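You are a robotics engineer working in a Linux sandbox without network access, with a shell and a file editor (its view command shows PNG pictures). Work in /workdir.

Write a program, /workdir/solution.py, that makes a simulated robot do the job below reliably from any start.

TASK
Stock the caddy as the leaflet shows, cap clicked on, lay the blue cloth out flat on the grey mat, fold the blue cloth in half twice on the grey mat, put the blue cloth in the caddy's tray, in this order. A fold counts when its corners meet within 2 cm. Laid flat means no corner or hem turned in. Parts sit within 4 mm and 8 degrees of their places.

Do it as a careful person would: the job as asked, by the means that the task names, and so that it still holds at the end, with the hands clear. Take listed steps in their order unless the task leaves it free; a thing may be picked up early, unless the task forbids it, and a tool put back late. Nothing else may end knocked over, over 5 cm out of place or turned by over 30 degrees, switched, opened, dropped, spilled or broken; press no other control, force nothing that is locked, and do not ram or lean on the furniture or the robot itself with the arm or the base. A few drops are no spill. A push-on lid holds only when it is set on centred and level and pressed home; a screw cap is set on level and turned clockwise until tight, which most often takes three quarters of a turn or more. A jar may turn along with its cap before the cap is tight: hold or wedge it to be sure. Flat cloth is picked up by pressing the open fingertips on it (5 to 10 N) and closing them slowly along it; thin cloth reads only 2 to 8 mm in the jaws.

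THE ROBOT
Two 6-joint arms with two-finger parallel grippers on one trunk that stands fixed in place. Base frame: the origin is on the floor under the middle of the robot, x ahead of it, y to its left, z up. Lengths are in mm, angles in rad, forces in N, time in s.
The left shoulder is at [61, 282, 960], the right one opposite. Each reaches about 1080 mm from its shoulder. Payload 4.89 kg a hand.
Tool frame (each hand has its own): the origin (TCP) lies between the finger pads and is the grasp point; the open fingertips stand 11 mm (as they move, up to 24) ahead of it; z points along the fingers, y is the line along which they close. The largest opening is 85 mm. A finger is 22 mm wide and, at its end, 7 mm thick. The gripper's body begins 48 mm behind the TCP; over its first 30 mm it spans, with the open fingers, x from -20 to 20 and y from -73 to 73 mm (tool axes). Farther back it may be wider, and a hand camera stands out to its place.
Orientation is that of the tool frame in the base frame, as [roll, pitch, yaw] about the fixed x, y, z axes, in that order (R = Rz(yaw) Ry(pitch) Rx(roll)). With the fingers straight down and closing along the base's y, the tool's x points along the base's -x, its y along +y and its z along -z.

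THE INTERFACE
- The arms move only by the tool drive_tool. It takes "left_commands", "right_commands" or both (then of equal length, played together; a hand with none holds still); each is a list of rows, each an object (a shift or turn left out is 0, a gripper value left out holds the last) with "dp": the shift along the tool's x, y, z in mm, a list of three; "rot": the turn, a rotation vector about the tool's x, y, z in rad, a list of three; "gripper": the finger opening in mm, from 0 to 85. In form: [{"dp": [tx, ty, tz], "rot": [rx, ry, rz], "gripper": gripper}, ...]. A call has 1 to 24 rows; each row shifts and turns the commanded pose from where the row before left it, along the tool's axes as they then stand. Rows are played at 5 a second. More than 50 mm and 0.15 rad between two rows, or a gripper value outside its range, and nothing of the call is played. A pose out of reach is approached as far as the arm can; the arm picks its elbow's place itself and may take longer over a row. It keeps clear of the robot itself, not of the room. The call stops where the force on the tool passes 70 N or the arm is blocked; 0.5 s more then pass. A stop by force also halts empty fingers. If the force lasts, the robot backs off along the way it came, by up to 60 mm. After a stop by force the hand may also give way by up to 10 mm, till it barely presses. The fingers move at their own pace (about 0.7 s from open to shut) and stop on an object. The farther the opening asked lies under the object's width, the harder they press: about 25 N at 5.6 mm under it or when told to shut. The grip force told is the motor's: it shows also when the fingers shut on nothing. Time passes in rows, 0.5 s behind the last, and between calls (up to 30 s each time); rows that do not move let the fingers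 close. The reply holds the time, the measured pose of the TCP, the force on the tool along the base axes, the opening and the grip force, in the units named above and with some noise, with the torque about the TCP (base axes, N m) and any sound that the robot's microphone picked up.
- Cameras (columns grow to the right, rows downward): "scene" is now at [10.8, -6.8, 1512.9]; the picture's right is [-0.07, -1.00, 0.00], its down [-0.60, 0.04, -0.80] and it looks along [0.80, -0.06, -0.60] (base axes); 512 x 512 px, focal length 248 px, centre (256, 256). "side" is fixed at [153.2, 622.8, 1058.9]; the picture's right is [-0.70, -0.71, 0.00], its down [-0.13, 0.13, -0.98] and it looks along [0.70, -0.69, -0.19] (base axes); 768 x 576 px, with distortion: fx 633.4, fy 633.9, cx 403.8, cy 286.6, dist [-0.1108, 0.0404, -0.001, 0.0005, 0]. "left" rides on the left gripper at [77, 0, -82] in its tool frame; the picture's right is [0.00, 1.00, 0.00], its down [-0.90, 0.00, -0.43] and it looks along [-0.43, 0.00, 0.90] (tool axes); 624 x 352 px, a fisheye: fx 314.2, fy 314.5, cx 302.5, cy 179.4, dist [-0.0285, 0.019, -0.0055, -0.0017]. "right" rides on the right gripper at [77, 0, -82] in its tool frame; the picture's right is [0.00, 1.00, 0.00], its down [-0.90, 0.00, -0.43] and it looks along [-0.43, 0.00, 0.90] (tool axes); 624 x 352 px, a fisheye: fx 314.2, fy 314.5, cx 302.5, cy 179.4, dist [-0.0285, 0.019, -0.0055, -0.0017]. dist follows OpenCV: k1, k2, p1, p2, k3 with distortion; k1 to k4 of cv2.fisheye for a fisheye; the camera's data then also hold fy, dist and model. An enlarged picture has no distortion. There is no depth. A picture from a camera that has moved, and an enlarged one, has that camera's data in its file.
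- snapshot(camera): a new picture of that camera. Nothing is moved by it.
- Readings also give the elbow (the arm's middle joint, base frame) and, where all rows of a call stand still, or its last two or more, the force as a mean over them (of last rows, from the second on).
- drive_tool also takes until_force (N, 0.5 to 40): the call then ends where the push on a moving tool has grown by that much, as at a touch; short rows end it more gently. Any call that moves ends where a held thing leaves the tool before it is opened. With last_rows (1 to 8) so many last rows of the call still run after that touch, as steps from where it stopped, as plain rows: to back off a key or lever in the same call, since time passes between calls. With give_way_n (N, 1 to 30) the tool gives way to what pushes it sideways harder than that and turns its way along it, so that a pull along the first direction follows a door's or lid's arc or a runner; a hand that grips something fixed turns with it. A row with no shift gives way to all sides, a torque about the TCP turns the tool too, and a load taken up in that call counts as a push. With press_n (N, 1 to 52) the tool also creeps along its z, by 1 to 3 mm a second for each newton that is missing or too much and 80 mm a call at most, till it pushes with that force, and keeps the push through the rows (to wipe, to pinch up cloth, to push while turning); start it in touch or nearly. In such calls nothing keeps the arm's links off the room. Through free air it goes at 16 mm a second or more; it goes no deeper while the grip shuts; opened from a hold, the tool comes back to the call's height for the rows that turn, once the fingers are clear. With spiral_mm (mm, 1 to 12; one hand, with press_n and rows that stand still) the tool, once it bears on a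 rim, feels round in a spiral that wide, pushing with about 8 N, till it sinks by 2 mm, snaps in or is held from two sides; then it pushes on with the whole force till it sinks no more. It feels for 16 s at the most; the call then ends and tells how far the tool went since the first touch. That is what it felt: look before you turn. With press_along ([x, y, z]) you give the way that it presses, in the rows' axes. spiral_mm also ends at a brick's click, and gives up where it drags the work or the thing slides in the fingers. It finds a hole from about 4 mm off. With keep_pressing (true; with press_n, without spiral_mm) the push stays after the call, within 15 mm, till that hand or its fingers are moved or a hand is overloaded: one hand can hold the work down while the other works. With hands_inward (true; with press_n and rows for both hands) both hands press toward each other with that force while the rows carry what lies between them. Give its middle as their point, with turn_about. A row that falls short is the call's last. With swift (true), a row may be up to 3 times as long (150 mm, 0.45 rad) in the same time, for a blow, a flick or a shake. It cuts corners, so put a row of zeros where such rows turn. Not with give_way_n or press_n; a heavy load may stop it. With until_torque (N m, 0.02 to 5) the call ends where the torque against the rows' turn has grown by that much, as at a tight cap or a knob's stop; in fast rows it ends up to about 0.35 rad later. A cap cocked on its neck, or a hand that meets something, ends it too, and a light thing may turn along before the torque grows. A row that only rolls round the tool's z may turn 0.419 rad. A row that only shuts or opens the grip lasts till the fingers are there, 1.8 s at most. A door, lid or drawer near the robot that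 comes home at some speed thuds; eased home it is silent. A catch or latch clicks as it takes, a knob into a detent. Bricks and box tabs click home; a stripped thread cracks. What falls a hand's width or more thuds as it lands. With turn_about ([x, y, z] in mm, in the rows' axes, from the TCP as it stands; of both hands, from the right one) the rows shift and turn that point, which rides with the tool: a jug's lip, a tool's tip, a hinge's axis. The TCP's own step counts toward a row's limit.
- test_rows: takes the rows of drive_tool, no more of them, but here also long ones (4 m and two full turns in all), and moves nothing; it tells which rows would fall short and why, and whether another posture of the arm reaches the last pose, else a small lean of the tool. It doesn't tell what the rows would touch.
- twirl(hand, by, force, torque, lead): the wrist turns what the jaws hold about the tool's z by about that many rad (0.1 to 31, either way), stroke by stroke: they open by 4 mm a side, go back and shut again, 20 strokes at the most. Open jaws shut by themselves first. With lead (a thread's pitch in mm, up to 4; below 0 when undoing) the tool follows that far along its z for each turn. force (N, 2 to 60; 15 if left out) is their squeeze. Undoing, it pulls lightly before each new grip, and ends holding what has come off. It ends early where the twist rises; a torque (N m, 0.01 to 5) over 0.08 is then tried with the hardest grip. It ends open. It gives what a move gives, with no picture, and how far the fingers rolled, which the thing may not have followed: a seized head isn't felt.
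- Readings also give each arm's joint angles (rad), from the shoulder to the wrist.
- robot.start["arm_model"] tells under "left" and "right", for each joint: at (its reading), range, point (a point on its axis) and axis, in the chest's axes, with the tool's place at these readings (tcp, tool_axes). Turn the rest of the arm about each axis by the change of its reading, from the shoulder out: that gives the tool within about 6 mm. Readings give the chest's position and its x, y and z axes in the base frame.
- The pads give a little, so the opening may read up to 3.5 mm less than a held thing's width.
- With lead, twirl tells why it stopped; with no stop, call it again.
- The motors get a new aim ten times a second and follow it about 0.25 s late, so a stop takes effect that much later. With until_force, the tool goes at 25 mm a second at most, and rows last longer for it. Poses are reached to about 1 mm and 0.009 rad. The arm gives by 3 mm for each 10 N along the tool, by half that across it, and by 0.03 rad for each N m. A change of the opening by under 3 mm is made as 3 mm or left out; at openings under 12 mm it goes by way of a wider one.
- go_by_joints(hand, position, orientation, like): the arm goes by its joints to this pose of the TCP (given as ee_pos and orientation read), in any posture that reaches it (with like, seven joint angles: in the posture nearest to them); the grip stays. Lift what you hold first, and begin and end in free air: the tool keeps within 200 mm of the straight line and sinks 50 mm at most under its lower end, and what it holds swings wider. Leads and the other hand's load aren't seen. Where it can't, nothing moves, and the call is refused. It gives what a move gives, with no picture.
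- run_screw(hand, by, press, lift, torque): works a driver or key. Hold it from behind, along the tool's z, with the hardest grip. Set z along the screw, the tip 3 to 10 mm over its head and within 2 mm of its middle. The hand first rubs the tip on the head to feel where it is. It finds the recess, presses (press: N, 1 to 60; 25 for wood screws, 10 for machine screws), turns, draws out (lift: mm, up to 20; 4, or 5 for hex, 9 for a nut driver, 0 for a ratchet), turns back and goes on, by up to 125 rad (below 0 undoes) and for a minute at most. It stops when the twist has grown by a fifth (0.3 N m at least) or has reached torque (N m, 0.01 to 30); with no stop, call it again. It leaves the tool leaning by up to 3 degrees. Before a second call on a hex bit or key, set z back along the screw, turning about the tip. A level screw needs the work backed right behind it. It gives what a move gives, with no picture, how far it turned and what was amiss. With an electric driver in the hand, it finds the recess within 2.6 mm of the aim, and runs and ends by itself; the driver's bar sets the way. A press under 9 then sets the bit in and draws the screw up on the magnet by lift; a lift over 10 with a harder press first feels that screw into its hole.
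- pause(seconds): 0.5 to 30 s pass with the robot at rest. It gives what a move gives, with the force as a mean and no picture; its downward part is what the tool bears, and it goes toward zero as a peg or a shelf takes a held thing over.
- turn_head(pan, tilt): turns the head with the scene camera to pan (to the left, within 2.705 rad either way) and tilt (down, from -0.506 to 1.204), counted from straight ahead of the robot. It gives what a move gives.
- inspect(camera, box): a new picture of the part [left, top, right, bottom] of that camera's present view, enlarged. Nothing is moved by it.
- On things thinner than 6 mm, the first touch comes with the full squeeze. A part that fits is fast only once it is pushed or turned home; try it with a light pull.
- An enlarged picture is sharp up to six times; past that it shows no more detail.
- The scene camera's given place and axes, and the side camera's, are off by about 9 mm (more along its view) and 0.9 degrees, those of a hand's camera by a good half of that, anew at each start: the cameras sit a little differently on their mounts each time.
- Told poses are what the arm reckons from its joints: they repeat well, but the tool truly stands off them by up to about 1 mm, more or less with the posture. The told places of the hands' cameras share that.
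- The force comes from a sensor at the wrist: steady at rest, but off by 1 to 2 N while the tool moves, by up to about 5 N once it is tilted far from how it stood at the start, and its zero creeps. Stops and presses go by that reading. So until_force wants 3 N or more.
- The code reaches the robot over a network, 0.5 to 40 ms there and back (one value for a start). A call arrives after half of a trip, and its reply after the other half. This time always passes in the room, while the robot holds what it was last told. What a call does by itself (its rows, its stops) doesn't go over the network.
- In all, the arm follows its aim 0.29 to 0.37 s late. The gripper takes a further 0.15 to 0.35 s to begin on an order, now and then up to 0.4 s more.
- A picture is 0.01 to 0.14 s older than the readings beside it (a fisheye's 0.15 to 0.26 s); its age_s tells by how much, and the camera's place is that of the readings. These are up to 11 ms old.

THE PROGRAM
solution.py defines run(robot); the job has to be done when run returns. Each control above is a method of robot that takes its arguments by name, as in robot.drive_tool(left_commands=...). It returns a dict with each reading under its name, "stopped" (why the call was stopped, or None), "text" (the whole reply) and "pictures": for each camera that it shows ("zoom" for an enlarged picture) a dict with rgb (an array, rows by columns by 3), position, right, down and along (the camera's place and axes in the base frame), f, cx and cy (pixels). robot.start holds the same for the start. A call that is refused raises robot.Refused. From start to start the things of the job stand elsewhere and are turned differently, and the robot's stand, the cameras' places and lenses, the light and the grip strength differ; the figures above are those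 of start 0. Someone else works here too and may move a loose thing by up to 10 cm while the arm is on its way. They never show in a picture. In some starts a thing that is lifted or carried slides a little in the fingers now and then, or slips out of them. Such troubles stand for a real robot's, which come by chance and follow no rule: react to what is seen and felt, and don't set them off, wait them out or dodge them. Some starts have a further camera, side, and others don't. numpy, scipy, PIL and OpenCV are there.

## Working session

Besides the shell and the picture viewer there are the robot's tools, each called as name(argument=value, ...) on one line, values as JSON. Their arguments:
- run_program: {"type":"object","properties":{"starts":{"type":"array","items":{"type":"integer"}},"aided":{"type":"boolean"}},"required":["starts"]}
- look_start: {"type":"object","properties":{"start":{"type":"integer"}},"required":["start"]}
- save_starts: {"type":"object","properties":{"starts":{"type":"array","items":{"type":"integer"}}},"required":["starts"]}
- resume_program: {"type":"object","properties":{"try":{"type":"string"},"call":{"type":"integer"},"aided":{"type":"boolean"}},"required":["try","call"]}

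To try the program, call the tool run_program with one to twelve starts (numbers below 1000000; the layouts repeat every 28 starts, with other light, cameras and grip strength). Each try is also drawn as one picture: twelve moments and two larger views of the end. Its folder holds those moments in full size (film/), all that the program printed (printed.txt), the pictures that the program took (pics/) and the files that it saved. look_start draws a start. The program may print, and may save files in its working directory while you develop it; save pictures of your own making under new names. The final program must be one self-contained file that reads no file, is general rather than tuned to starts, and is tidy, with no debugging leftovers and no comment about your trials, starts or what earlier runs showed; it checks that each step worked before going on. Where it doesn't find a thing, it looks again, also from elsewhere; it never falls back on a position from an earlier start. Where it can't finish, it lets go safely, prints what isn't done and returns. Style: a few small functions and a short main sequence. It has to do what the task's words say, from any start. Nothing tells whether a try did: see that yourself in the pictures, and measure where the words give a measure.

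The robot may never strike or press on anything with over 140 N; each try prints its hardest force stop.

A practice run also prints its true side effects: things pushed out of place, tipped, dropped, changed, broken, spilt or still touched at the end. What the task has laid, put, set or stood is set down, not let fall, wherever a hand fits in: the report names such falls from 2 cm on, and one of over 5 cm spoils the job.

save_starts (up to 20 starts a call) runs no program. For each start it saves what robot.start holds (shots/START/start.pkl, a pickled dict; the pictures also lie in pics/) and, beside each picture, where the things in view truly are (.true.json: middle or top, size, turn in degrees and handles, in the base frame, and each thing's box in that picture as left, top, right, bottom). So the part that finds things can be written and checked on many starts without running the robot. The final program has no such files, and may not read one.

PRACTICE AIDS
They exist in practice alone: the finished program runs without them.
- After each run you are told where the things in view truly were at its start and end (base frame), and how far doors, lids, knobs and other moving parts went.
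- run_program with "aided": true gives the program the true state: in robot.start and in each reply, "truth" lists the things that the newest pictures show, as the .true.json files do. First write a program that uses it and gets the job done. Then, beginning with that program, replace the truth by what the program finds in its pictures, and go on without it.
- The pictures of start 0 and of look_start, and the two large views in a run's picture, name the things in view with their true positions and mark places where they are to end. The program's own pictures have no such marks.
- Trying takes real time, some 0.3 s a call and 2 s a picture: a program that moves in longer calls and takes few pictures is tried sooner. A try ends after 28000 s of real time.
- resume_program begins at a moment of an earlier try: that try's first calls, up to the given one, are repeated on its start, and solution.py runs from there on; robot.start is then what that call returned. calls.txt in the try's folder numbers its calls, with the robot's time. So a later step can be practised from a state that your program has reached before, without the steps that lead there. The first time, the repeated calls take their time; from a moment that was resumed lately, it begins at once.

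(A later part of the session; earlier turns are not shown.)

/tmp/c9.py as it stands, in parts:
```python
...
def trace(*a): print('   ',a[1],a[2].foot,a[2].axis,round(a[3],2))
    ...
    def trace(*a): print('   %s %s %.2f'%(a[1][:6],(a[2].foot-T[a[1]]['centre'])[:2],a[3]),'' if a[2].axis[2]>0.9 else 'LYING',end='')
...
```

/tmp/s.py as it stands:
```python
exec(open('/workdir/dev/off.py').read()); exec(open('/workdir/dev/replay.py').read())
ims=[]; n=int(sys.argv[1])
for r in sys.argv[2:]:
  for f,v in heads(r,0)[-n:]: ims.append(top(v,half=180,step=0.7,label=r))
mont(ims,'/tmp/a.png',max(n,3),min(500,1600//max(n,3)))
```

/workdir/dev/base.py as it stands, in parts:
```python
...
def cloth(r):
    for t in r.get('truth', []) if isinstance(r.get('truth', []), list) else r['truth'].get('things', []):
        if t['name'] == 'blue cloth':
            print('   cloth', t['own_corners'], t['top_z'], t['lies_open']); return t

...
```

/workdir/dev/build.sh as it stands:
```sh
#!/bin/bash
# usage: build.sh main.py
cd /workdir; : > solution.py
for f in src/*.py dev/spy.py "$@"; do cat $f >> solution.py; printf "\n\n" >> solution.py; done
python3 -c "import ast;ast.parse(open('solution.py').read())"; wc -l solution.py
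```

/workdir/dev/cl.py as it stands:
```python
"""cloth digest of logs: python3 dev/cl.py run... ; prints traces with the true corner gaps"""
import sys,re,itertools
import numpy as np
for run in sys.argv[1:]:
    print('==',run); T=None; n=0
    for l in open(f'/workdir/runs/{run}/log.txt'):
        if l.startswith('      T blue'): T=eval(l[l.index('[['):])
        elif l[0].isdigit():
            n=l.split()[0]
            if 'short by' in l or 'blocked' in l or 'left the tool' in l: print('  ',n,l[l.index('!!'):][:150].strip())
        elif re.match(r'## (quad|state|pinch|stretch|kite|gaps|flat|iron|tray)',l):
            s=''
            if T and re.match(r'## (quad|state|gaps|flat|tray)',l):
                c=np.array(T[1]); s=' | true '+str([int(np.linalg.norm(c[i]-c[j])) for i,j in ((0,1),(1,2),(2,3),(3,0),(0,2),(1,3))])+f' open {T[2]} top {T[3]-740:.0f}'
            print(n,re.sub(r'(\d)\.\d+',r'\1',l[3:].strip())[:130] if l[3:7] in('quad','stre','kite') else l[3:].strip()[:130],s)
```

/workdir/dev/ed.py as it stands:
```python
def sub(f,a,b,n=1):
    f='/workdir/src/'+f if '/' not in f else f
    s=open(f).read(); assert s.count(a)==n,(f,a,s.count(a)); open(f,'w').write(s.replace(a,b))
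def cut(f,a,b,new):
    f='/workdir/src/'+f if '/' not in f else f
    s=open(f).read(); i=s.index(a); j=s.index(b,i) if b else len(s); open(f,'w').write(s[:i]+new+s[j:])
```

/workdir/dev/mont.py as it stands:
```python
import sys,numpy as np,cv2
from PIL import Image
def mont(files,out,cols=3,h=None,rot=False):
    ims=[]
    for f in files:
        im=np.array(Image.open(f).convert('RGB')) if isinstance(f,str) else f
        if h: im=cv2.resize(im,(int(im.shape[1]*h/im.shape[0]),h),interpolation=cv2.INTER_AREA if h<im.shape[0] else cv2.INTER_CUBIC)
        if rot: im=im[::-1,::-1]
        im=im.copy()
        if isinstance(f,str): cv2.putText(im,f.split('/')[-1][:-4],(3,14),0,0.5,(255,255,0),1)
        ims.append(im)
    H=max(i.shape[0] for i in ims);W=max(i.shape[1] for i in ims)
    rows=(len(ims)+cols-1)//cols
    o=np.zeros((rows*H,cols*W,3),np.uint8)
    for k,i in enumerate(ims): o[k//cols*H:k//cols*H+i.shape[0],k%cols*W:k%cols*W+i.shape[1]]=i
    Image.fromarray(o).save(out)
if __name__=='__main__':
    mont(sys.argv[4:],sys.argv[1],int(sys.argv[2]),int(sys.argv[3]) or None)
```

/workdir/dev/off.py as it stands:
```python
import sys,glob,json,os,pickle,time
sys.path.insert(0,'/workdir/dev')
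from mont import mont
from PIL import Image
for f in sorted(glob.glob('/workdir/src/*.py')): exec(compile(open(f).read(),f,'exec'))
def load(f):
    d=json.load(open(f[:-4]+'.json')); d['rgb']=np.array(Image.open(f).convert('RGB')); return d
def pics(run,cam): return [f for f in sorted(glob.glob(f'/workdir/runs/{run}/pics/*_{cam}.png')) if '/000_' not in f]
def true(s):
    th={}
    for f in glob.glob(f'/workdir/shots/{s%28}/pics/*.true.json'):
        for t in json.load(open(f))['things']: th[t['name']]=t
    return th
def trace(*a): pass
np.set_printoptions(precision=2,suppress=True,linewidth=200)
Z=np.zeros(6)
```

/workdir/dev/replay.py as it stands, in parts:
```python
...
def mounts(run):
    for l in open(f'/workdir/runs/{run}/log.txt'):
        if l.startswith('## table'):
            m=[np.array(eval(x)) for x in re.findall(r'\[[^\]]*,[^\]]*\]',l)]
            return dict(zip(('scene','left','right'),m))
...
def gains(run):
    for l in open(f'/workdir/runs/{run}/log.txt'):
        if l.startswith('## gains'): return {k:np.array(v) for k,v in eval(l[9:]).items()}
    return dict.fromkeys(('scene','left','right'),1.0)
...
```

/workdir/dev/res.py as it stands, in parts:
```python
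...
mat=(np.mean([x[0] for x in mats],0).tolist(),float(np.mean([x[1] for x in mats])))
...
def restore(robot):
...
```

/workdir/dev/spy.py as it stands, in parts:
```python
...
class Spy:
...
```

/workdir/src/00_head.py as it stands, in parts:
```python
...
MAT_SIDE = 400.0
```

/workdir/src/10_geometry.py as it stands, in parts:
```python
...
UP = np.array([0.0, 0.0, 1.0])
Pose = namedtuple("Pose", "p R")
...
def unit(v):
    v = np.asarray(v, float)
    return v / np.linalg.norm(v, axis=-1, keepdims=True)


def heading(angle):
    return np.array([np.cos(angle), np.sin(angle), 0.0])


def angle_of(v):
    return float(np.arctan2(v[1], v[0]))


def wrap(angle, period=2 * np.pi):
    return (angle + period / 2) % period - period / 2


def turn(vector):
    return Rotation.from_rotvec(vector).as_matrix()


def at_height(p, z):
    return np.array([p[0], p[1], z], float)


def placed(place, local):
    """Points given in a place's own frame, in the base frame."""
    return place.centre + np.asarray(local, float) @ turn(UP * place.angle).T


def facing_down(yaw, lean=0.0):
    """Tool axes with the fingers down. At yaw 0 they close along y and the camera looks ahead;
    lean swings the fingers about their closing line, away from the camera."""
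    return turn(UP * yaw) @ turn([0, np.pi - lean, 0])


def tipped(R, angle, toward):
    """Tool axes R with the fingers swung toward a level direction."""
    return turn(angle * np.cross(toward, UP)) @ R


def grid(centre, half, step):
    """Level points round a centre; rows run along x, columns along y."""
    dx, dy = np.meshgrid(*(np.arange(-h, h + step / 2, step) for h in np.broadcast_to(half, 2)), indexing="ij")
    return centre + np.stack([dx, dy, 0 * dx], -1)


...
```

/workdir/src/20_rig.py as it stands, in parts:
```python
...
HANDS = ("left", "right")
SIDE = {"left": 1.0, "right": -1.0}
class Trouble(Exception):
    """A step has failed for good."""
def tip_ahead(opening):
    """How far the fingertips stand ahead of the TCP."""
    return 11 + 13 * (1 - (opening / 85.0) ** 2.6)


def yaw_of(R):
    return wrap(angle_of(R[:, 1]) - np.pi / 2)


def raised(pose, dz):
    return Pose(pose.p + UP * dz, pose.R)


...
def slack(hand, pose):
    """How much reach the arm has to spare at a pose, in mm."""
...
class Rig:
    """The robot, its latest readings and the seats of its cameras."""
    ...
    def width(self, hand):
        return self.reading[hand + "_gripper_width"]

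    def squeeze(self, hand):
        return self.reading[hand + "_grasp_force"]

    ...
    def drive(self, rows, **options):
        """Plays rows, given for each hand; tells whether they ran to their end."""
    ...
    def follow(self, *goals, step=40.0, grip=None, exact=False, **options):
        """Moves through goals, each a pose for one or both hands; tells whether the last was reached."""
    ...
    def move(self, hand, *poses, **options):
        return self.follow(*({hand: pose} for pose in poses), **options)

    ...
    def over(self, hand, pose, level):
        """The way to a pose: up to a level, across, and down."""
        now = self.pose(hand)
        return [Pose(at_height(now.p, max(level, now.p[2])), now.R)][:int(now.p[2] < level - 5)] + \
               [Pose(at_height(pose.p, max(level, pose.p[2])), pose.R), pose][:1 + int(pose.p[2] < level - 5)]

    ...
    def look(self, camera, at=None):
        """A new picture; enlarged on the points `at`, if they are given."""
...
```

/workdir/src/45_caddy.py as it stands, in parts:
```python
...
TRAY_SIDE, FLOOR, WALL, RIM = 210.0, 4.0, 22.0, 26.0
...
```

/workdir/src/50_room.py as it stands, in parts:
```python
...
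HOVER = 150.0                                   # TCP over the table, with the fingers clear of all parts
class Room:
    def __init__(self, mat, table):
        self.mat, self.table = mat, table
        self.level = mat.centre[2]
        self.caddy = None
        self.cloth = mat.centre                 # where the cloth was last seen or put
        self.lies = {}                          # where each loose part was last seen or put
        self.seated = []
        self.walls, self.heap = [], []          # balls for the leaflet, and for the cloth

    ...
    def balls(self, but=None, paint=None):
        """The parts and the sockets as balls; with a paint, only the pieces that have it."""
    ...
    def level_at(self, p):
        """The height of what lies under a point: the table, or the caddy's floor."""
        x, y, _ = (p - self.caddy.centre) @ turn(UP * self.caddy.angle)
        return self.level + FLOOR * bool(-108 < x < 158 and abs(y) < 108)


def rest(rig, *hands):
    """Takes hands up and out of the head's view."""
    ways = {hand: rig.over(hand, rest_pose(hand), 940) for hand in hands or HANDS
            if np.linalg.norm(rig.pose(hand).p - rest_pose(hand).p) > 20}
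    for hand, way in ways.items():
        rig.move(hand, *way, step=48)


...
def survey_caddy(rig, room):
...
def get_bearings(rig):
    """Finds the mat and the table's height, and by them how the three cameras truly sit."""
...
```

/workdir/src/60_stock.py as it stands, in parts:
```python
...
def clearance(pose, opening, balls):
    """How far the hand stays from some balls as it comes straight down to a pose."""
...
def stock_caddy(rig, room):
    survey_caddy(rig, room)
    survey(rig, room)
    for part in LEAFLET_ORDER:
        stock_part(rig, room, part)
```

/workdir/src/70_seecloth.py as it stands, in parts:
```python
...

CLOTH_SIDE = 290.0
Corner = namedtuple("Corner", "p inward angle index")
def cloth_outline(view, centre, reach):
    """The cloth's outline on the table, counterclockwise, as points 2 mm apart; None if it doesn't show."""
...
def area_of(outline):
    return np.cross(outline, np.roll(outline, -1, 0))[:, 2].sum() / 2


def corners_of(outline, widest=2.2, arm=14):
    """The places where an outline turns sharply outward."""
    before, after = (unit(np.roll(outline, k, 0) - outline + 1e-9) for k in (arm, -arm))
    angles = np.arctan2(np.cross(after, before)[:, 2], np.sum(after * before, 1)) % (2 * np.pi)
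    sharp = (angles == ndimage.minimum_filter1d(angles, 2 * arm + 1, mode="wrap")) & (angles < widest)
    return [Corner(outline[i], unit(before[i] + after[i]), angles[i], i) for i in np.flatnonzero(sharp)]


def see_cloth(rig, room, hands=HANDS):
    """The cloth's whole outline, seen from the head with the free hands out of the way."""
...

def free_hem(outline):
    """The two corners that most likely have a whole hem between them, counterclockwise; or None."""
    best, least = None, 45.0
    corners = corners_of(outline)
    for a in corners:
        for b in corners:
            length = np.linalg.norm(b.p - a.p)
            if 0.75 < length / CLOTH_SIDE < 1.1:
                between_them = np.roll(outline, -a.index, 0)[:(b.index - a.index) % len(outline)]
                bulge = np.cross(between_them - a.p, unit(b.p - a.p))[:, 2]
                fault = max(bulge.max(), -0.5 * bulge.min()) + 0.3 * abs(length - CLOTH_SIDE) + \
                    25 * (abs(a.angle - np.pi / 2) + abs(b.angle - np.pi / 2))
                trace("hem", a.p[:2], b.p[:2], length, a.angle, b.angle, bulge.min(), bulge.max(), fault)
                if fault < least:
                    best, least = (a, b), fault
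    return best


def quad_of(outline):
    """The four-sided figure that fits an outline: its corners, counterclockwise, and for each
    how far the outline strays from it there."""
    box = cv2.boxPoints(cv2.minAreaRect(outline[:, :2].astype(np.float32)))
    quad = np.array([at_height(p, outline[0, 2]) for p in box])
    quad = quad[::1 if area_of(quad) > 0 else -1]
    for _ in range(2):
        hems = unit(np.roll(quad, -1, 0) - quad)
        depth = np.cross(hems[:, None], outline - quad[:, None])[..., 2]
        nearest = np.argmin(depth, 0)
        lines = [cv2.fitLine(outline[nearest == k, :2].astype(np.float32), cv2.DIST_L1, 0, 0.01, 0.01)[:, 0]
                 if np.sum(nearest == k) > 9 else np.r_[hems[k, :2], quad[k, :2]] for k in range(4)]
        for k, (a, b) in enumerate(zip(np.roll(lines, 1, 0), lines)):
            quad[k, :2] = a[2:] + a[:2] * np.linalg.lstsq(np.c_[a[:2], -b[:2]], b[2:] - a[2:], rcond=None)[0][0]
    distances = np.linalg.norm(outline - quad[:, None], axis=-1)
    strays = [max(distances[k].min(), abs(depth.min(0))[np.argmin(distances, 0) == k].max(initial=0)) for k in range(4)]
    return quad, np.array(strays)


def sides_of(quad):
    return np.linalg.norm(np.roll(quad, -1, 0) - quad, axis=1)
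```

View /tmp/a.png

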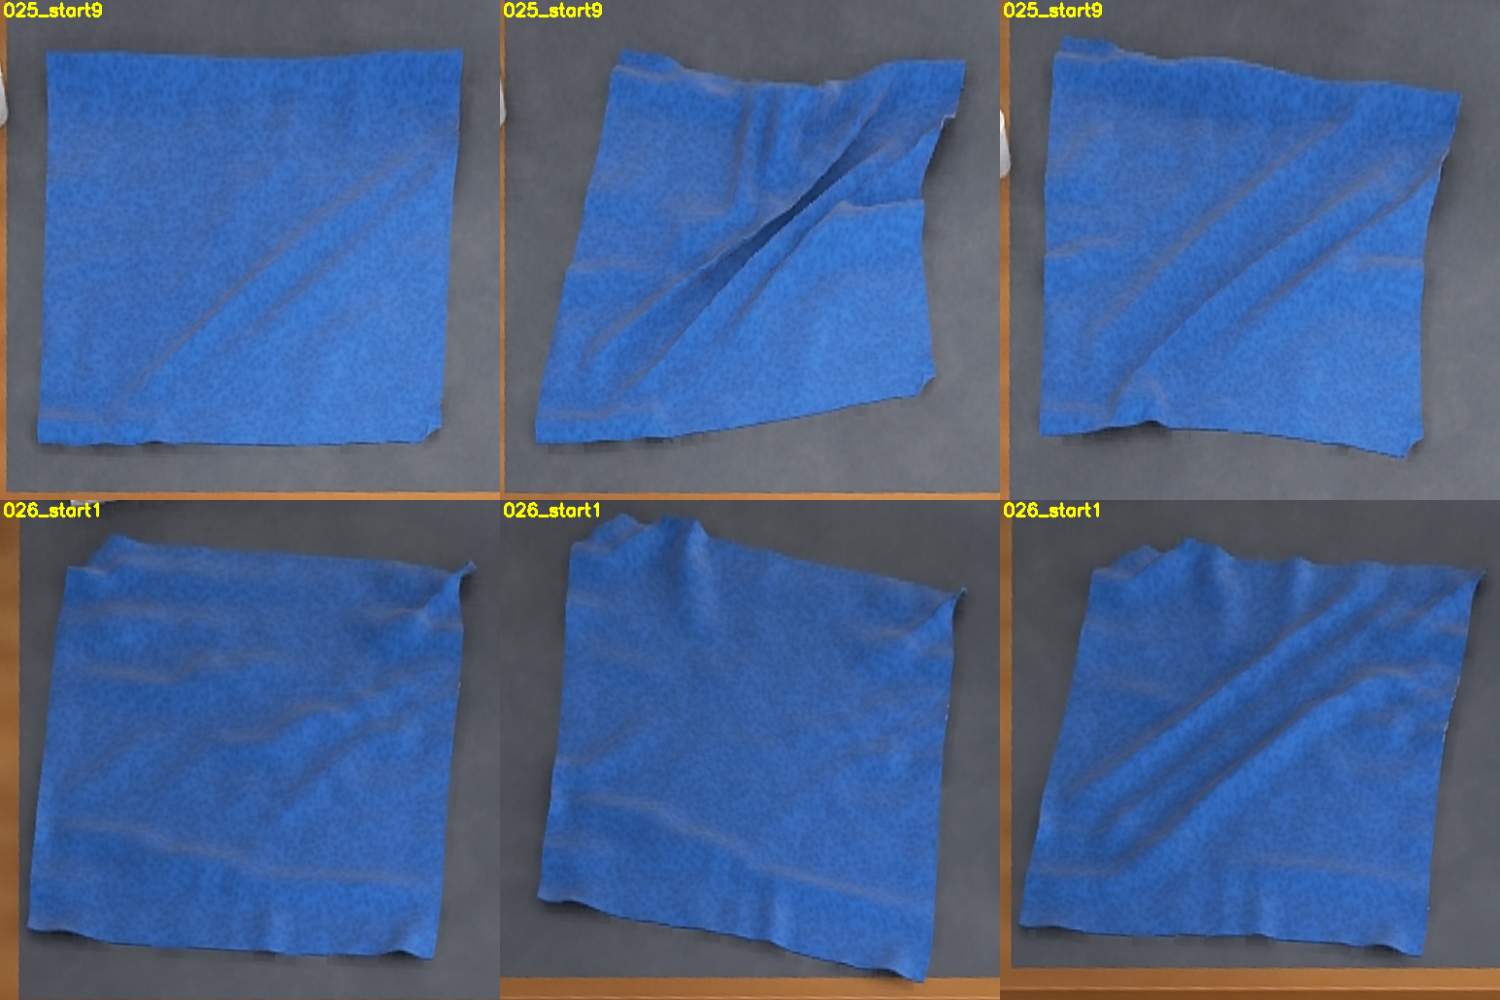

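```bash
cd /workdir; cat > /tmp/p.py <<'E'
exec(open('/workdir/dev/ed.py').read())
sub('70_seecloth.py','CLOTH_SIDE = 290.0','CLOTH_SIDE = 295.0')
cut('70_seecloth.py','def free_hem','def quad_of','''def free_hem(outline):
    """The two corners that most likely have a whole hem between them, counterclockwise; or None."""
    best, least = None, 50.0
    corners = corners_of(outline)
    for a in corners:
        for b in corners:
            length = np.linalg.norm(b.p - a.p)
            if 0.75 < length / CLOTH_SIDE < 1.1:
                along = unit(b.p - a.p)
                between_them = np.roll(outline, -a.index, 0)[:(b.index - a.index) % len(outline)]
                bulge = np.cross(between_them - a.p, along)[:, 2]
                fault = max(bulge.max(), -0.5 * bulge.min()) + 0.3 * abs(length - CLOTH_SIDE) + \\
                    25 * (abs(a.angle - np.pi / 2) + abs(b.angle - np.pi / 2)) + 15 * (along[1] < 0)
                trace("hem", a.p[:2], b.p[:2], length, a.angle, b.angle, bulge.min(), bulge.max(), fault)
                if fault < least:
                    best, least = (a, b), fault
    return best


''')
E
python3 /tmp/p.py
cat > src/75_cloth.py <<'E'
# ---------------------------------------------------------------- handling the cloth

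# A pinch is a point for the fingertips and a yaw; the cloth's ridge between the jaws runs along heading(yaw).
Pinch = namedtuple("Pinch", "p yaw")
OUTWARD = {hand: -SIDE[hand] * np.pi / 2 for hand in HANDS}     # yaws of hands side by side, with their cameras apart


def pinch_pose(room, hand, pinch, opening=30):
    """The hand's pose with its fingertips on the table at a pinch; None if that is out of reach or hemmed in."""
    for lean in (0, 0.1, -0.1, 0.2, -0.2, 0.3, -0.3, 0.45, -0.45):
        R = facing_down(pinch.yaw, lean)
        pose = Pose(at_height(pinch.p, room.level_at(pinch.p) + 11 * abs(np.sin(lean))) - tip_ahead(opening) * R[:, 2], R)
        if slack(hand, raised(pose, 70)) > 3 and abs(pinch.yaw) < 2.65:
            return pose if clearance(pose, opening, room.balls() + room.walls) > 3 else None
    return None


def carrying_pose(hand, pinch):
    """The hand's pose with its fingertips at a pinch in the air, leaning outward as far as the reach needs."""
    outward = unit(at_height(pinch.p - [60, 420 * SIDE[hand], 0], 0))
    for lean in np.arange(0, 1.0, 0.05):
        R = tipped(facing_down(pinch.yaw), lean, outward)
        pose = Pose(pinch.p - tip_ahead(0) * R[:, 2], R)
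        if slack(hand, pose) > 8:
            break
    return pose


def pinch_of(rig, hand):
    pose = rig.pose(hand)
    return Pinch(pose.p + tip_ahead(0) * pose.R[:, 2], yaw_of(pose.R))


def span_of(rig):
    return np.linalg.norm((pinch_of(rig, "left").p - pinch_of(rig, "right").p)[:2])


def abreast(middle, angle, span, yaws=OUTWARD):
    """Pinches for both hands, a span apart on a line turned from the y axis by an angle."""
    return {hand: Pinch(middle + SIDE[hand] * span / 2 * heading(angle + np.pi / 2), yaws[hand] + angle) for hand in HANDS}


def lifted(rig, room, hands, height):
    return {hand: Pinch(at_height(pinch_of(rig, hand).p, room.level + height), pinch_of(rig, hand).yaw) for hand in hands}


def hover(rig, room, pinches):
    """Brings the hands over their pinches; returns what each hand's camera sees round its pinch, or None."""
    poses = {hand: pinch_pose(room, hand, pinch) for hand, pinch in pinches.items()}
    if None in poses.values():
        return None
    ways = {hand: rig.over(hand, raised(pose, 70), room.level + HOVER) for hand, pose in poses.items()}
    rig.follow(*({hand: way[min(k, len(way) - 1)] for hand, way in ways.items()} for k in range(3)),
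               grip=70, step=48, exact=True)
    return {hand: rig.look(hand, at=grid(pinch.p, 55, 55)) for hand, pinch in pinches.items()}


def touch_down(rig, room, pinches, opening, force):
    """Sets the fingertips on the cloth at pinches; tells whether they got there."""
    poses = {hand: pinch_pose(room, hand, pinch, opening) for hand, pinch in pinches.items()}
    return (None not in poses.values()
            and rig.follow({hand: raised(pose, 45) for hand, pose in poses.items()}, grip=opening, exact=True)
            and rig.follow({hand: raised(pose, 7) for hand, pose in poses.items()}, step=12)
            and rig.drive({hand: [{}] * 10 for hand in poses}, press_n=force))


def holds_cloth(rig, *hands):
    return all(1.0 < rig.width(hand) < 16 for hand in hands) and "left the tool" not in str(rig.reading["stopped"])


def close_on(rig, hands, opening, force):
    """Closes the pressed fingertips slowly along the cloth; jaws that stay wide are eased and shut again."""
    for _ in range(3):
        rig.drive({hand: [{"gripper": float(g)} for g in (*np.arange(opening - 6, 4, -6), 0, 0)] for hand in hands},
                  press_n=force)
        rig.drive({hand: [{}] * 6 for hand in hands}, press_n=2)
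        trace("pinch", {hand: (rig.width(hand), rig.squeeze(hand)) for hand in hands})
        hands, opening, force = [hand for hand in hands if rig.width(hand) > 5.5], 20, 2
        if not hands:
            break


def pinch_up(rig, room, pinches, opening=30, force=7):
    """Pinches the cloth up from the table, a second time where a hand has missed; tells whether all hold it."""
    hands = list(pinches)
    for wider in (0, 6):
        if not touch_down(rig, room, {hand: pinches[hand] for hand in hands}, opening + wider, force):
            return False
        close_on(rig, hands, opening + wider, force)
        hands = [hand for hand in hands if not holds_cloth(rig, hand)]
        if not hands:
            return True
    return False


def sweep(rig, *stops, step=20, **options):
    """Moves the pinching hands through stops, each a pinch for each hand; tells whether they still hold the cloth."""
    there = rig.follow(*({hand: carrying_pose(hand, pinch) for hand, pinch in stop.items()} for stop in stops),
                       step=step, **options)
    return there and holds_cloth(rig, *stops[0])


def laying_way(room, end, travel, length, brush=80):
    """The way of a held edge that brushes the hanging hem back, lays the cloth down and drags it on to an end."""
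    return [at_height(end - travel * back, room.level + height) for back, height in (
        (length + 10 + brush, length + 8), (length + 10, length - 22), (30, 28), (0, 18), (0, 7))]


def lift_off(rig, room, hands):
    rig.follow(*({hand: carrying_pose(hand, pinch) for hand, pinch in lifted(rig, room, hands, height).items()}
                 for height in (50, HOVER - 25)), step=25)


def release(rig, room, hands):
    """Opens the hands pressed on the cloth, which smooths out their pinches, and takes them up."""
    rig.drive({hand: [{}] * 9 for hand in hands}, press_n=5)
    rig.drive({hand: [{"gripper": opening} for opening in (12, 20, 28, 36, 42)] for hand in hands}, press_n=5)
    lift_off(rig, room, hands)


def give_up(rig, room, hands):
    """Lets down whatever of the cloth the hands still hold."""
    holders = [hand for hand in hands if 1.0 < rig.width(hand) < 16]
    if holders:
        sweep(rig, lifted(rig, room, holders, 30))
        rig.move(holders[0], rig.pose(holders[0]))
        release(rig, room, holders)
    lift_off(rig, room, hands)
E
cat > src/78_flat.py <<'E'
# ---------------------------------------------------------------- laying the cloth flat

def corner_near(view, corner):
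    """A corner of the cloth as a close view shows it; None if it is no longer there."""
    outline = cloth_outline(view, corner.p, 60)
    if outline is None:
        return None
    near = outline[np.linalg.norm(outline - corner.p, axis=1) < 25]
    trace("corner", corner.p[:2], len(near) and near[np.argmin(near @ corner.inward)] - corner.p)
    if not len(near) or (near @ corner.inward).min() < corner.p @ corner.inward - 20:
        return None
    depth = near @ corner.inward
    return corner._replace(p=near[depth < depth.min() + 1].mean(0))


def pinch_corners(rig, room, corners, pinches):
    """Pinches a corner with each hand; the pinches follow what a close look shows of the corners."""
    views = hover(rig, room, pinches)
    seen = views and {hand: corner_near(views[hand], corner) for hand, corner in corners.items()}
    return seen and all(seen.values()) and pinch_up(rig, room, {
        hand: pinch._replace(p=pinch.p + seen[hand].p - corners[hand].p) for hand, pinch in pinches.items()})


def draw_out(rig, room, outline):
    """Lifts the cloth by a tip and trails it out on the table, still held; returns its outline, or None."""
    middle = outline.mean(0)
    for tip in sorted(corners_of(outline, 2.6), key=lambda c: 40 * c.angle - np.linalg.norm(c.p - middle)):
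        pinch = Pinch(tip.p + 30 * tip.inward, wrap(angle_of(tip.inward), np.pi))
        if pinch_pose(room, "left", pinch) and all(np.linalg.norm(tip.p - p) > 45 for p in room.tried):
            break
    else:
        room.tried = []
        return None
    end, length = placed(room.mat, (-95, 490, 0)), 1.25 * CLOTH_SIDE
    way = [{"left": Pinch(p, np.clip(pinch.yaw, -0.5, 0.5))}
           for p in laying_way(room, end, heading(room.mat.angle + np.pi / 2), length)]
    room.tried.append(tip.p)
    if pinch_corners(rig, room, {"left": tip}, {"left": pinch}) and sweep(rig, lifted(rig, room, ["left"], 250), *way):
        room.cloth, room.tried = end - [0, length / 2, 0], [end + [0, 20, 0]]
        return see_cloth(rig, room, ["right"])
    return None


def unravel(rig, room, outline):
    """Lays the cloth out doubled but askew, so that a whole hem shows: it is held by one corner,
    and by a hem near the opposite corner."""
    outline = draw_out(rig, room, outline)
    if outline is None:
        return give_up(rig, room, ["left"])
    held = pinch_of(rig, "left")
    k = np.argmax(np.linalg.norm(outline - held.p, axis=1))
    trace("kite", outline[k], np.linalg.norm(outline[k] - held.p))
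    hem = np.roll(outline, -k, 0)[-V["P"] // 2 - 8:-V["P"] // 2 + 8]
    along = unit(hem[-1] - hem[0])
    pinch = Pinch(hem.mean(0) + 15 * np.cross(UP, along), angle_of(-along))
    if np.linalg.norm(outline[k] - held.p) > 0.92 * CLOTH_SIDE and hover(rig, room, {"right": pinch}) \
            and pinch_up(rig, room, {"right": pinch}):
        yaws, span = {"left": held.yaw, "right": np.pi / 2}, span_of(rig) + V["more"]
        end = placed(room.mat, (-160, 120, 0))
        way = laying_way(room, end, -heading(room.mat.angle), 0.7 * CLOTH_SIDE, 50)
        room.cloth, room.tried = end + [110, 0, 0], []
        if sweep(rig, lifted(rig, room, HANDS, 200), abreast(at_height(end + [100, 0, 0], room.level + 270), 0, span, yaws),
                 *(abreast(p, 0, span, yaws) for p in way)):
            return release(rig, room, HANDS)
    give_up(rig, room, HANDS)


def stretch(rig, most):
    """Draws the hands apart till the hem is taut between them."""
    way = unit(pinch_of(rig, "left").p - pinch_of(rig, "right").p) * (most - span_of(rig)) / 2
    rig.follow({hand: Pose(rig.pose(hand).p + SIDE[hand] * way, rig.pose(hand).R) for hand in HANDS}, step=1.5, until_force=3)
    trace("stretch", span_of(rig), most)


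def spread(rig, room, a, b):
    """Lifts the cloth by the corners of a hem and lays it out on the mat, that hem leading."""
    corners = dict(zip(HANDS, sorted((a, b), key=lambda corner: -corner.p[1])))
    line = corners["left"].p - corners["right"].p
    angle, inward = angle_of(line) - np.pi / 2, np.cross(UP, unit(b.p - a.p))
    pinches = abreast((a.p + b.p) / 2 + V["deep"] * inward, angle, np.linalg.norm(line) - 34)
    if pinch_corners(rig, room, corners, pinches):
        travel = heading(room.mat.angle) * (1 if b.p[1] > a.p[1] else -1)
        room.cloth, length = placed(room.mat, (-35, 25, 0)), CLOTH_SIDE - V["deep"] - 15
        way = laying_way(room, room.cloth + travel * (length - CLOTH_SIDE / 2), travel, length, 45 + 35 * travel[0])
        if sweep(rig, lifted(rig, room, HANDS, 150), abreast(at_height(room.cloth, way[0][2] + 30), room.mat.angle, span_of(rig))):
            stretch(rig, CLOTH_SIDE - 28)
            if sweep(rig, *(abreast(p, room.mat.angle, span_of(rig) - 2) for p in way)):
                return release(rig, room, HANDS)
    give_up(rig, room, HANDS)


def iron(rig, room, corner, inward, across):
    """Smooths a corner by opening the pressed fingertips on it, along its middle line or across that."""
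    pinch = Pinch(corner + 24 * inward, wrap(angle_of(inward) + np.pi / 2 * (not across), np.pi))
    hand = "left" if corner[1] > room.cloth[1] else "right"
    trace("iron", hand, corner[:2], across)
    rest(rig, *(other for other in HANDS if other != hand))
    if hover(rig, room, {hand: pinch}) and touch_down(rig, room, {hand: pinch}, 0, 5):
        release(rig, room, [hand])


def on_mat(room, points, margin=3):
    return abs((points - room.mat.centre) @ turn(UP * room.mat.angle))[:, :2].max() < MAT_SIDE / 2 - margin


def far_hem(outline, quad):
    """The corners of an open cloth's hem that lies farthest from the robot."""
    k = np.argmax((quad + np.roll(quad, -1, 0))[:, 0])
    nearest = [np.argmin(np.linalg.norm(outline - p, axis=1)) for p in quad]
    return [Corner(outline[nearest[i]], unit(quad.mean(0) - quad[i]), np.pi / 2, nearest[i]) for i in (k, (k + 1) % 4)]


def lay_flat(rig, room):
    """Works on the cloth till it lies open and square on the mat, with no corner turned in; returns its corners."""
    ironed, last_area = 0, 0.0
    for _ in range(14):
        outline = see_cloth(rig, room)
        quad, strays = quad_of(outline)
        area, sides = area_of(outline) / CLOTH_SIDE ** 2, sides_of(quad) / CLOTH_SIDE
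        trace("state", area, sides_of(quad), strays)
        squared = abs(wrap(angle_of(quad[1] - quad[0]) - room.mat.angle, np.pi / 2)) < 0.3
        in_place = area > 0.92 and sides.min() > 0.93 and squared and on_mat(room, quad)
        hem = far_hem(outline, quad) if area > 0.85 else 0.45 < area and last_area + 0.1 < area and free_hem(outline)
        if in_place and strays.max() < 7:
            return quad
        if in_place and ironed < 2:
            for p in quad[strays >= 7]:
                iron(rig, room, p, unit(quad.mean(0) - p), across=ironed == 1)
            ironed += 1
        elif hem:
            spread(rig, room, *hem)
            ironed, last_area = 0, area
        else:
            unravel(rig, room, outline)
            ironed, last_area = 0, 0.0
    raise Trouble("the cloth doesn't lie flat")
E
cat > src/80_fold.py <<'E'
# ---------------------------------------------------------------- folding the cloth

FOLD_ANGLE = np.pi / 4      # the creases are laid askew, so that the hands can take each fold side by side


def slip_off(rig, room, hands, travel, lip):
    """Lets go of a crease: the jaws open ahead, and the rear finger brushes the pinched lip over."""
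    shifts = [3 * travel, 6 * travel, 0 * UP, 0 * UP] + [lip / 3 * travel + dz * UP for dz in (0, 2, 6)]
    rig.drive({hand: [{"dp": (rig.pose(hand).R.T @ shift).tolist(), "gripper": 26 if k else 14}
                      for k, shift in enumerate(shifts)] for hand in hands})
    lift_off(rig, room, hands)


def middle_line(quad, angle, insets):
    """Pinches near both ends of the cloth's middle line that runs nearest to an angle, and the length of its halves."""
    middles = (quad + np.roll(quad, -1, 0)) / 2
    k = np.argmax(middles @ heading(angle + np.pi / 2))
    along = unit(middles[k] - middles[k - 2])
    ends = middles[k] - insets[0] * along, middles[k - 2] + insets[1] * along
    return (abreast((ends[0] + ends[1]) / 2, angle_of(along) - np.pi / 2, np.linalg.norm(ends[0] - ends[1])),
            np.linalg.norm(middles[k - 1] - middles[k - 3]) / 2)


def lay_doubled(rig, room, middle, angle, half, lip):
    """Lifts the pinched middle line till the halves hang, and lays them down with the crease leading."""
    span, travel, length = span_of(rig), -heading(angle), half - lip
    way = laying_way(room, middle + travel * (length - half / 2), travel, length)
    if sweep(rig, lifted(rig, room, HANDS, 60), lifted(rig, room, HANDS, length + 25), step=12) and \
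            sweep(rig, *(abreast(p + UP * 2, angle, span) for p in way), step=12):
        room.cloth = middle
        return slip_off(rig, room, HANDS, travel, lip)
    give_up(rig, room, HANDS)


def fold_once(rig, room, quad):
    pinches, half = middle_line(quad, room.mat.angle, (16, 16))
    if hover(rig, room, pinches) and pinch_up(rig, room, pinches):
        return lay_doubled(rig, room, placed(room.mat, (-30, 10, 0)), room.mat.angle - FOLD_ANGLE, half, 15)
    give_up(rig, room, HANDS)


def fold_again(rig, room, quad):
    """The first crease is raised first: that arches both layers, so that the other hand gets both hems."""
    pinches, half = middle_line(quad, room.mat.angle + FOLD_ANGLE, (9, 18))
    crease, hems = ({hand: pinches[hand]} for hand in HANDS)
    inward = unit(pinches["right"].p - pinches["left"].p)
    arch = pinches["left"]._replace(p=pinches["left"].p + UP * V["cone"] + inward * V["cone"] ** 2 / 400)
    if hover(rig, room, pinches) and pinch_up(rig, room, crease, V["open"]) and sweep(rig, {"left": arch}, step=8):
        rig.look("right", at=grid(pinches["right"].p, 70, 70))
        if pinch_up(rig, room, hems, V["open"], V["press"]):
            return lay_doubled(rig, room, placed(room.mat, (-55, -35, 0)), room.mat.angle + FOLD_ANGLE, half, V["open"] / 2)
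    give_up(rig, room, HANDS)


def folded_to(rig, room, length, width):
    """The cloth's corners if it lies on the mat as a neat rectangle of this size, else None."""
    outline = see_cloth(rig, room)
    quad, strays = quad_of(outline)
    sides = np.sort(sides_of(quad))
    trace("gaps", area_of(outline) / length / width, sides_of(quad), strays)
    neat = abs(sides - [width, width, length, length]).max() < 22 and strays.max() < 20
    return quad if neat and on_mat(room, quad) else None


def fold_cloth(rig, room):
    """Lays the cloth flat and folds it twice; after a bad fold it begins again. Returns the packet's corners."""
    for _ in range(2):
        fold_once(rig, room, lay_flat(rig, room))
        quad = folded_to(rig, room, CLOTH_SIDE, CLOTH_SIDE / 2)
        if quad is not None:
            fold_again(rig, room, quad)
            quad = folded_to(rig, room, CLOTH_SIDE / 2, CLOTH_SIDE / 2)
        if quad is not None:
            return quad
    raise Trouble("the cloth is not folded")


def pinch_crease(rig, room, edge, outward):
    """Pinches all layers at a crease with the right hand: one finger holds them down, the other pushes the crease to it."""
    pinch = Pinch(edge - 6 * outward, wrap(angle_of(outward) + np.pi / 2))
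    if not (hover(rig, room, {"right": pinch}) and touch_down(rig, room, {"right": pinch}, 40, 4)):
        return False
    back = (rig.pose("right").R.T @ -outward * 2.5).tolist()
    for opening in (35, 30, 25, 20, 15, 10):
        rig.drive({"right": [{"gripper": opening}, {"dp": back}]}, press_n=4)
    rig.drive({"right": [{"gripper": 0}] + [{}] * 5}, press_n=2)
    trace("pinch", rig.width("right"), rig.squeeze("right"))
    return holds_cloth(rig, "right")


def put_in_tray(rig, room, quad):
    """Draws the packet by its crease over the tray's wall, so that its loose hems always trail."""
    survey_caddy(rig, room)
    middles = (quad + np.roll(quad, -1, 0)) / 2
    edge = middles[np.argmin(middles @ heading(room.mat.angle + FOLD_ANGLE))]
    if not pinch_crease(rig, room, edge, unit(edge - quad.mean(0))):
        return give_up(rig, room, ["right"])
    way = [Pinch(placed(room.caddy, (-5, y, z)), room.caddy.angle) for y, z in ((190, 60), (60, 65), (-20, 45), (-52, FLOOR + 10))]
    if sweep(rig, *({"right": pinch} for pinch in way), step=10):
        room.cloth = room.caddy.centre
        return slip_off(rig, room, ["right"], heading(room.caddy.angle - np.pi / 2), 14)
    give_up(rig, room, ["right"])
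E
cat > /tmp/p.py <<'E'
exec(open('/workdir/dev/ed.py').read())
sub('50_room.py','''        self.lies = {} ''','''        self.tried = []                         # tips of the cloth that were of no use
        self.lies = {} ''')
sub('75_cloth.py','''        rig.move(holders[0], rig.pose(holders[0]))
''','')
E
python3 /tmp/p.py
cat > /tmp/m3.py <<'E'
V = {"P": 70, "more": 10, "deep": 25}
def run(robot):
    rig = Rig(Spy(robot))
    k = int(abs(robot.start["left_ee_pos"][0]) * 10) % 3
    V.update(({"cone": 35, "open": 60, "press": 6}, {"cone": 60, "open": 74, "press": 3}, {"cone": 60, "open": 52, "press": 3})[k])
    try:
        room = get_bearings(rig)
        trace("table", rig.mounts["scene"].round(5).tolist(), rig.mounts["left"].round(5).tolist(), rig.mounts["right"].round(5).tolist())
        trace("gains", {k: np.round(v, 3).tolist() for k, v in rig.gains.items()})
        trace("flat variant", V)
        stock_caddy(rig, room)
        trace("flat begins", rig.reading["time_s"])
        put_in_tray(rig, room, fold_cloth(rig, room))
        outline = see_cloth(rig, room); quad, strays = quad_of(outline)
        trace("tray", sides_of(quad), strays)
        print("done", rig.reading["time_s"])
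    except Trouble as e:
        print("trouble", e)
E
cat > /tmp/e2.py <<'E'
V = {"P": 70, "more": 10, "deep": 25, "cone": 60, "open": 74, "press": 3}
def run(robot):
    rig, room = restore(robot)
    fold_again(rig, room, folded_to(rig, room, 295, 147))
    quad = folded_to(rig, room, 147, 147)
    put_in_tray(rig, room, quad)
    outline = see_cloth(rig, room); quad, strays = quad_of(outline)
    trace("tray", sides_of(quad), strays)
E
python3 dev/res.py 020_start12 /tmp/e2.py
```

```text
1600 solution.py
```

resume_program(try="020_start12", call=148, aided=true)

```text
start 12: the program crashed; ended at 388 s after 36 calls; force stops 0; side effects: none; picture: runs/027_start12/film.png
truly, at the start (base frame, mm): screen cleaner middle [1013.0, 310.0, 786.0], turned -97.0 degrees; dust blower middle [940.0, 214.0, 796.0], turned -97.0 degrees; lens brush middle [869.0, 226.0, 787.0], turned -82.0 degrees; swab tube middle [901.0, 284.0, 781.0], turned -70.0 degrees; sprayer cap middle [840.0, 173.0, 753.0], turned -73.0 degrees; blue cloth middle [756.0, 256.0, 757.0], its own corners [[801.0, 354.0, 741.0], [755.0, 279.0, 741.0], [644.0, 172.0, 741.0], [820.0, 243.0, 741.0]], 21% lying open; grey mat top [825.0, -50.0, 740.0], turned -90.0 degrees; caddy's tray top [775.0, -372.0, 744.0], turned -90.0 degrees
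truly, at the end (base frame, mm): screen cleaner middle [1013.0, 310.0, 786.0], turned -97.0 degrees; dust blower middle [940.0, 214.0, 796.0], turned -96.0 degrees; lens brush middle [869.0, 226.0, 787.0], turned -82.0 degrees; swab tube middle [901.0, 284.0, 781.0], turned -70.0 degrees; sprayer cap middle [840.0, 173.0, 753.0], turned -73.0 degrees; blue cloth middle [768.0, -92.0, 752.0], its own corners [[830.0, -112.0, 748.0], [836.0, -107.0, 748.0], [871.0, -109.0, 744.0], [851.0, -121.0, 742.0]], 22% lying open; grey mat top [825.0, -50.0, 740.0], turned -90.0 degrees; caddy's tray top [775.0, -372.0, 744.0], turned -90.0 degrees; screen care caddy middle [800.0, -372.0, 753.0], turned -90.0 degrees
Traceback (most recent call last):
  File "solution.py", line 1596, in run
    put_in_tray(rig, room, quad)
    ~~~~~~~~~~~^^^^^^^^^^^^^^^^^
  File "solution.py", line 1529, in put_in_tray
    middles = (quad + np.roll(quad, -1, 0)) / 2
                      ~~~~~~~^^^^^^^^^^^^^
numpy.exceptions.AxisError: axis 0 is out of bounds for array of dimension 0
```

```bash
cd /workdir; r=$(ls runs | tail -1); python3 dev/cl.py $r; tail -3 runs/$r/printed.txt; python3 /tmp/s.py 4 $r
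```

```text
== 027_start12
1 gaps 0.978 [141.14 301.97 142.37 298.71] [2.77 6.37 2.38 3.08] 
12 pinch {'left': (3.6, 19.8)} 
20 pinch {'right': (4.4, 12.2)} 
   27 !!  |  {'left hand out of reach, approached as far as the arm can': 'row 3 (row 3: the arm would meet the other arm; short by 8.0 mm and 0.0 rad)', 'r
   28 !!  |  {'right hand out of reach, approached as far as the arm can': 'row 2 (row 2: the arm would meet the other arm; short by 4.0 mm and 0.0 rad)'}
   29 !!  |  {'left hand out of reach, approached as far as the arm can': 'row 3 (row 3: the arm would meet the other arm; short by 7.0 mm and 0.0 rad)'}
31 gaps 0.883 [139.29 120.41 185.89 144.66] [11.57 10.93 42.39  5.82]  | true [7, 35, 23, 23, 41, 21] open 0.22 top 54
    axis = tuple(normalize_axis_index(ax, ndim, argname) for ax in axis)
                 ~~~~~~~~~~~~~~~~~~~~^^^^^^^^^^^^^^^^^^^
numpy.exceptions.AxisError: axis 0 is out of bounds for array of dimension 0
```

View /tmp/a.png

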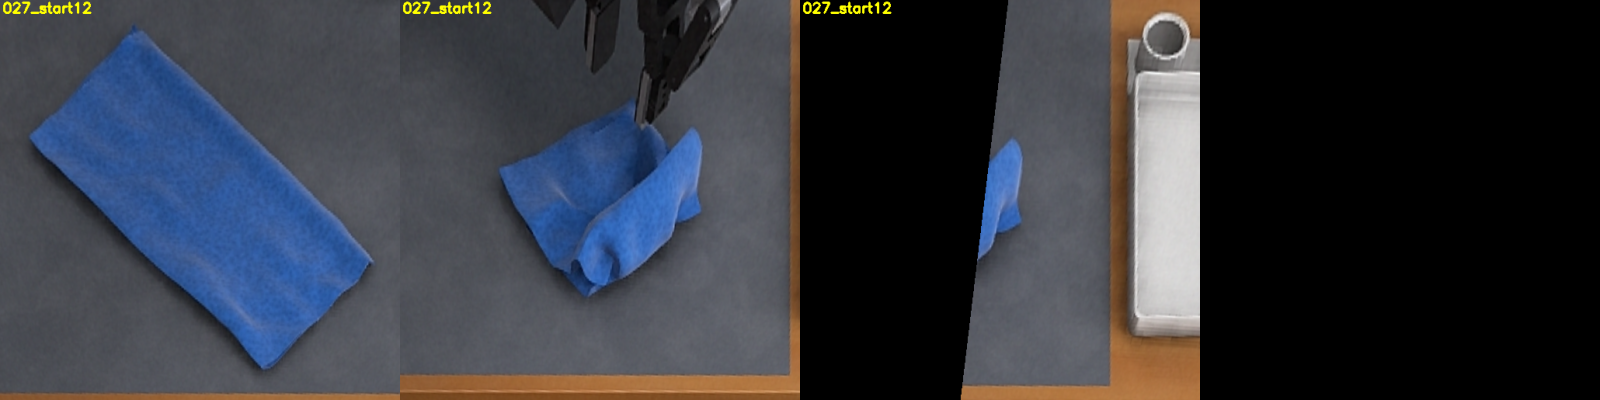

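```bash
cd /workdir; grep -A40 "^## pinch {'l" runs/027_start12/log.txt | grep -v "^ *T l" | cut -c1-165 | head -36; cat > /tmp/s2.py <<'E'
exec(open('/workdir/dev/off.py').read()); exec(open('/workdir/dev/replay.py').read())
r=sys.argv[1]
ims=[load(f)['rgb'] for f in pics(r,'zoom')[3:4]]+[np.array(Image.open(f).convert('RGB')) for f in sorted(glob.glob(f'/workdir/runs/{r}/film/*.png'))[-4:-2]]
mont(ims,'/tmp/a.png',3,420)
E
python3 /tmp/s2.py 027_start12; ls runs/027_start12/film
```

```text
## pinch {'left': (3.6, 19.8)}
13 336.0 drive left=8 l[758.7, -3.9, 823.2] F[0.0, 0.4, -1.1] w3.6 g19.5
      T blue cloth [[788.0, -32.0, 762.0], [[728.0, -151.0, 743.0], [736.0, -151.0, 741.0], [906.0, 40.0, 745.0], [904.0, 32.0, 743.0]], 0.37, 825.0]
14 None inspe camera=right box=[146, 0, 462, 288]
15 337.6 drive right=4 r[835.7, -77.3, 800.5] F[-0.2, 0.1, 0.3] w74.4 g0.2
16 338.8 drive right=3 r[835.7, -76.9, 800.6] F[-0.3, 0.2, 0.3] w74.4 g0.0
17 340.3 drive right=4 r[835.8, -76.9, 763.3] F[0.0, 0.2, 0.4] w74.8 g0.0
      T blue cloth [[788.0, -31.0, 762.0], [[730.0, -150.0, 743.0], [738.0, -150.0, 741.0], [906.0, 40.0, 745.0], [904.0, 32.0, 743.0]], 0.37, 825.0]
18 342.9 drive right=10 press_n=3 r[835.8, -76.7, 758.2] F[-0.1, 0.4, 2.8] w74.8 g0.9
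      T blue cloth [[788.0, -31.0, 760.0], [[730.0, -150.0, 743.0], [738.0, -150.0, 741.0], [906.0, 40.0, 745.0], [904.0, 32.0, 743.0]], 0.37, 825.0]
19 347.2 drive right=13 press_n=3 r[836.1, -77.3, 767.9] F[-0.5, -0.2, 4.0] w4.4 g12.1
      T blue cloth [[792.0, -33.0, 759.0], [[764.0, -140.0, 743.0], [773.0, -137.0, 741.0], [901.0, 10.0, 745.0], [896.0, -1.0, 742.0]], 0.3, 825.0]
20 349.1 drive right=6 press_n=2 r[836.0, -77.3, 768.0] F[-0.7, -0.1, 2.7] w4.4 g12.2
      T blue cloth [[792.0, -33.0, 759.0], [[764.0, -140.0, 743.0], [773.0, -137.0, 741.0], [901.0, 10.0, 745.0], [896.0, -1.0, 741.0]], 0.3, 825.0]
## pinch {'right': (4.4, 12.2)}
21 352.1 drive left=12 right=12 l[759.1, -3.4, 904.0] F[-0.2, 0.8, -0.4] w3.6 g19.8 r[835.6, -77.0, 902.2] F[-0.3, 0.3, -0.4] w4.4 g11.9
      T blue cloth [[797.0, -48.0, 844.0], [[844.0, -66.0, 784.0], [841.0, -68.0, 788.0], [863.0, -71.0, 769.0], [864.0, -66.0, 794.0]], 0.1, 924.0]
22 357.6 drive left=24 right=24 l[760.8, -21.1, 821.3] F[24.7, 12.4, 2.2] w3.6 g19.8 r[822.2, -104.5, 819.0] F[-24.6, -11.3, -2.5] w4.4 g12.0
      T blue cloth [[807.0, -54.0, 773.0], [[862.0, -56.0, 749.0], [871.0, -58.0, 748.0], [907.0, -59.0, 741.0], [886.0, -79.0, 744.0]], 0.18, 840.0]
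23 359.9 drive left=8 right=8 l[714.1, -69.0, 774.9] F[23.9, 10.7, 2.3] w3.6 g20.2 r[775.0, -153.0, 772.6] F[-24.0, -10.0, -0.2] w4.4 g12.1
      T blue cloth [[770.0, -95.0, 751.0], [[833.0, -108.0, 748.0], [839.0, -109.0, 749.0], [872.0, -109.0, 742.0], [852.0, -123.0, 744.0]], 0.21, 794.0]
24 361.1 drive left=2 right=2 l[714.1, -67.3, 795.1] F[34.6, 13.8, 1.5] w3.6 g20.2 r[769.1, -153.0, 791.6] F[-34.4, -13.8, -2.5] w4.4 g12.0
      T blue cloth [[766.0, -97.0, 760.0], [[827.0, -115.0, 747.0], [832.0, -115.0, 747.0], [866.0, -116.0, 742.0], [845.0, -130.0, 742.0]], 0.2, 814.0]
25 363.8 drive left=9 right=9 press_n=5 l[715.5, -67.2, 771.5] F[33.3, 14.2, 5.9] w3.6 g19.6 r[770.9, -153.0, 769.0] F[-36.7, -13.3, 9.4] w4.4 g12.2
      T blue cloth [[767.0, -97.0, 750.0], [[827.0, -117.0, 749.0], [832.0, -114.0, 750.0], [866.0, -116.0, 743.0], [845.0, -128.0, 745.0]], 0.2, 791.0]
26 376.1 drive left=5 right=5 press_n=5 l[716.3, -67.1, 765.7] F[32.1, 16.2, 5.8] w41.6 g0.0 r[771.6, -152.5, 763.2] F[-39.7, -15.8, 9.3] w46.4 g3.4
      T blue cloth [[770.0, -91.0, 750.0], [[830.0, -112.0, 748.0], [836.0, -107.0, 748.0], [870.0, -109.0, 744.0], [850.0, -121.0, 742.0]], 0.22, 791.0]
27 377.3 drive left=6 right=6 l[712.3, -67.1, 799.6] F[37.8, 16.1, -6.6] w41.6 g0.1 r[767.4, -153.3, 795.0] F[-38.6, -15.4, 6.5] w42.0 g0.0 !!  |  {'left hand out of
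      T blue cloth [[768.0, -92.0, 752.0], [[830.0, -112.0, 748.0], [836.0, -107.0, 748.0], [871.0, -109.0, 744.0], [851.0, -121.0, 742.0]], 0.22, 794.0]
28 378.4 drive left=4 right=4 l[711.7, -65.9, 843.0] F[46.6, 18.6, -1.7] w41.6 g0.0 r[767.7, -151.7, 840.5] F[-47.2, -18.3, 0.3] w42.0 g0.0 !!  |  {'right hand out o
29 379.6 drive left=16 l[687.0, -81.2, 930.8] F[0.2, 0.6, -0.8] w41.6 g0.1 !!  |  {'left hand out of reach, approached as far as the arm can': 'row 3 (row 3: the arm
30 384.7 drive right=22 r[600.2, -480.1, 1101.0] F[0.0, -0.1, -0.2] w42.0 g0.0
31 None inspe camera=scene box=[197, 234, 314, 308]
## gaps 0.883 [139.29 120.41 185.89 144.66] [11.57 10.93 42.39  5.82]
32 388.3 drive left=14 l[599.3, 480.2, 1101.1] F[-0.2, 0.2, -0.5] w41.6 g0.1
33 None inspe camera=scene box=[272, 224, 394, 289]
00_309s.png
01_309s.png
02_313s.png
03_313s.png
04_332s.png
05_332s.png
06_352s.png
07_352s.png
08_376s.png
09_376s.png
10_388s.png
11_388s.png
```

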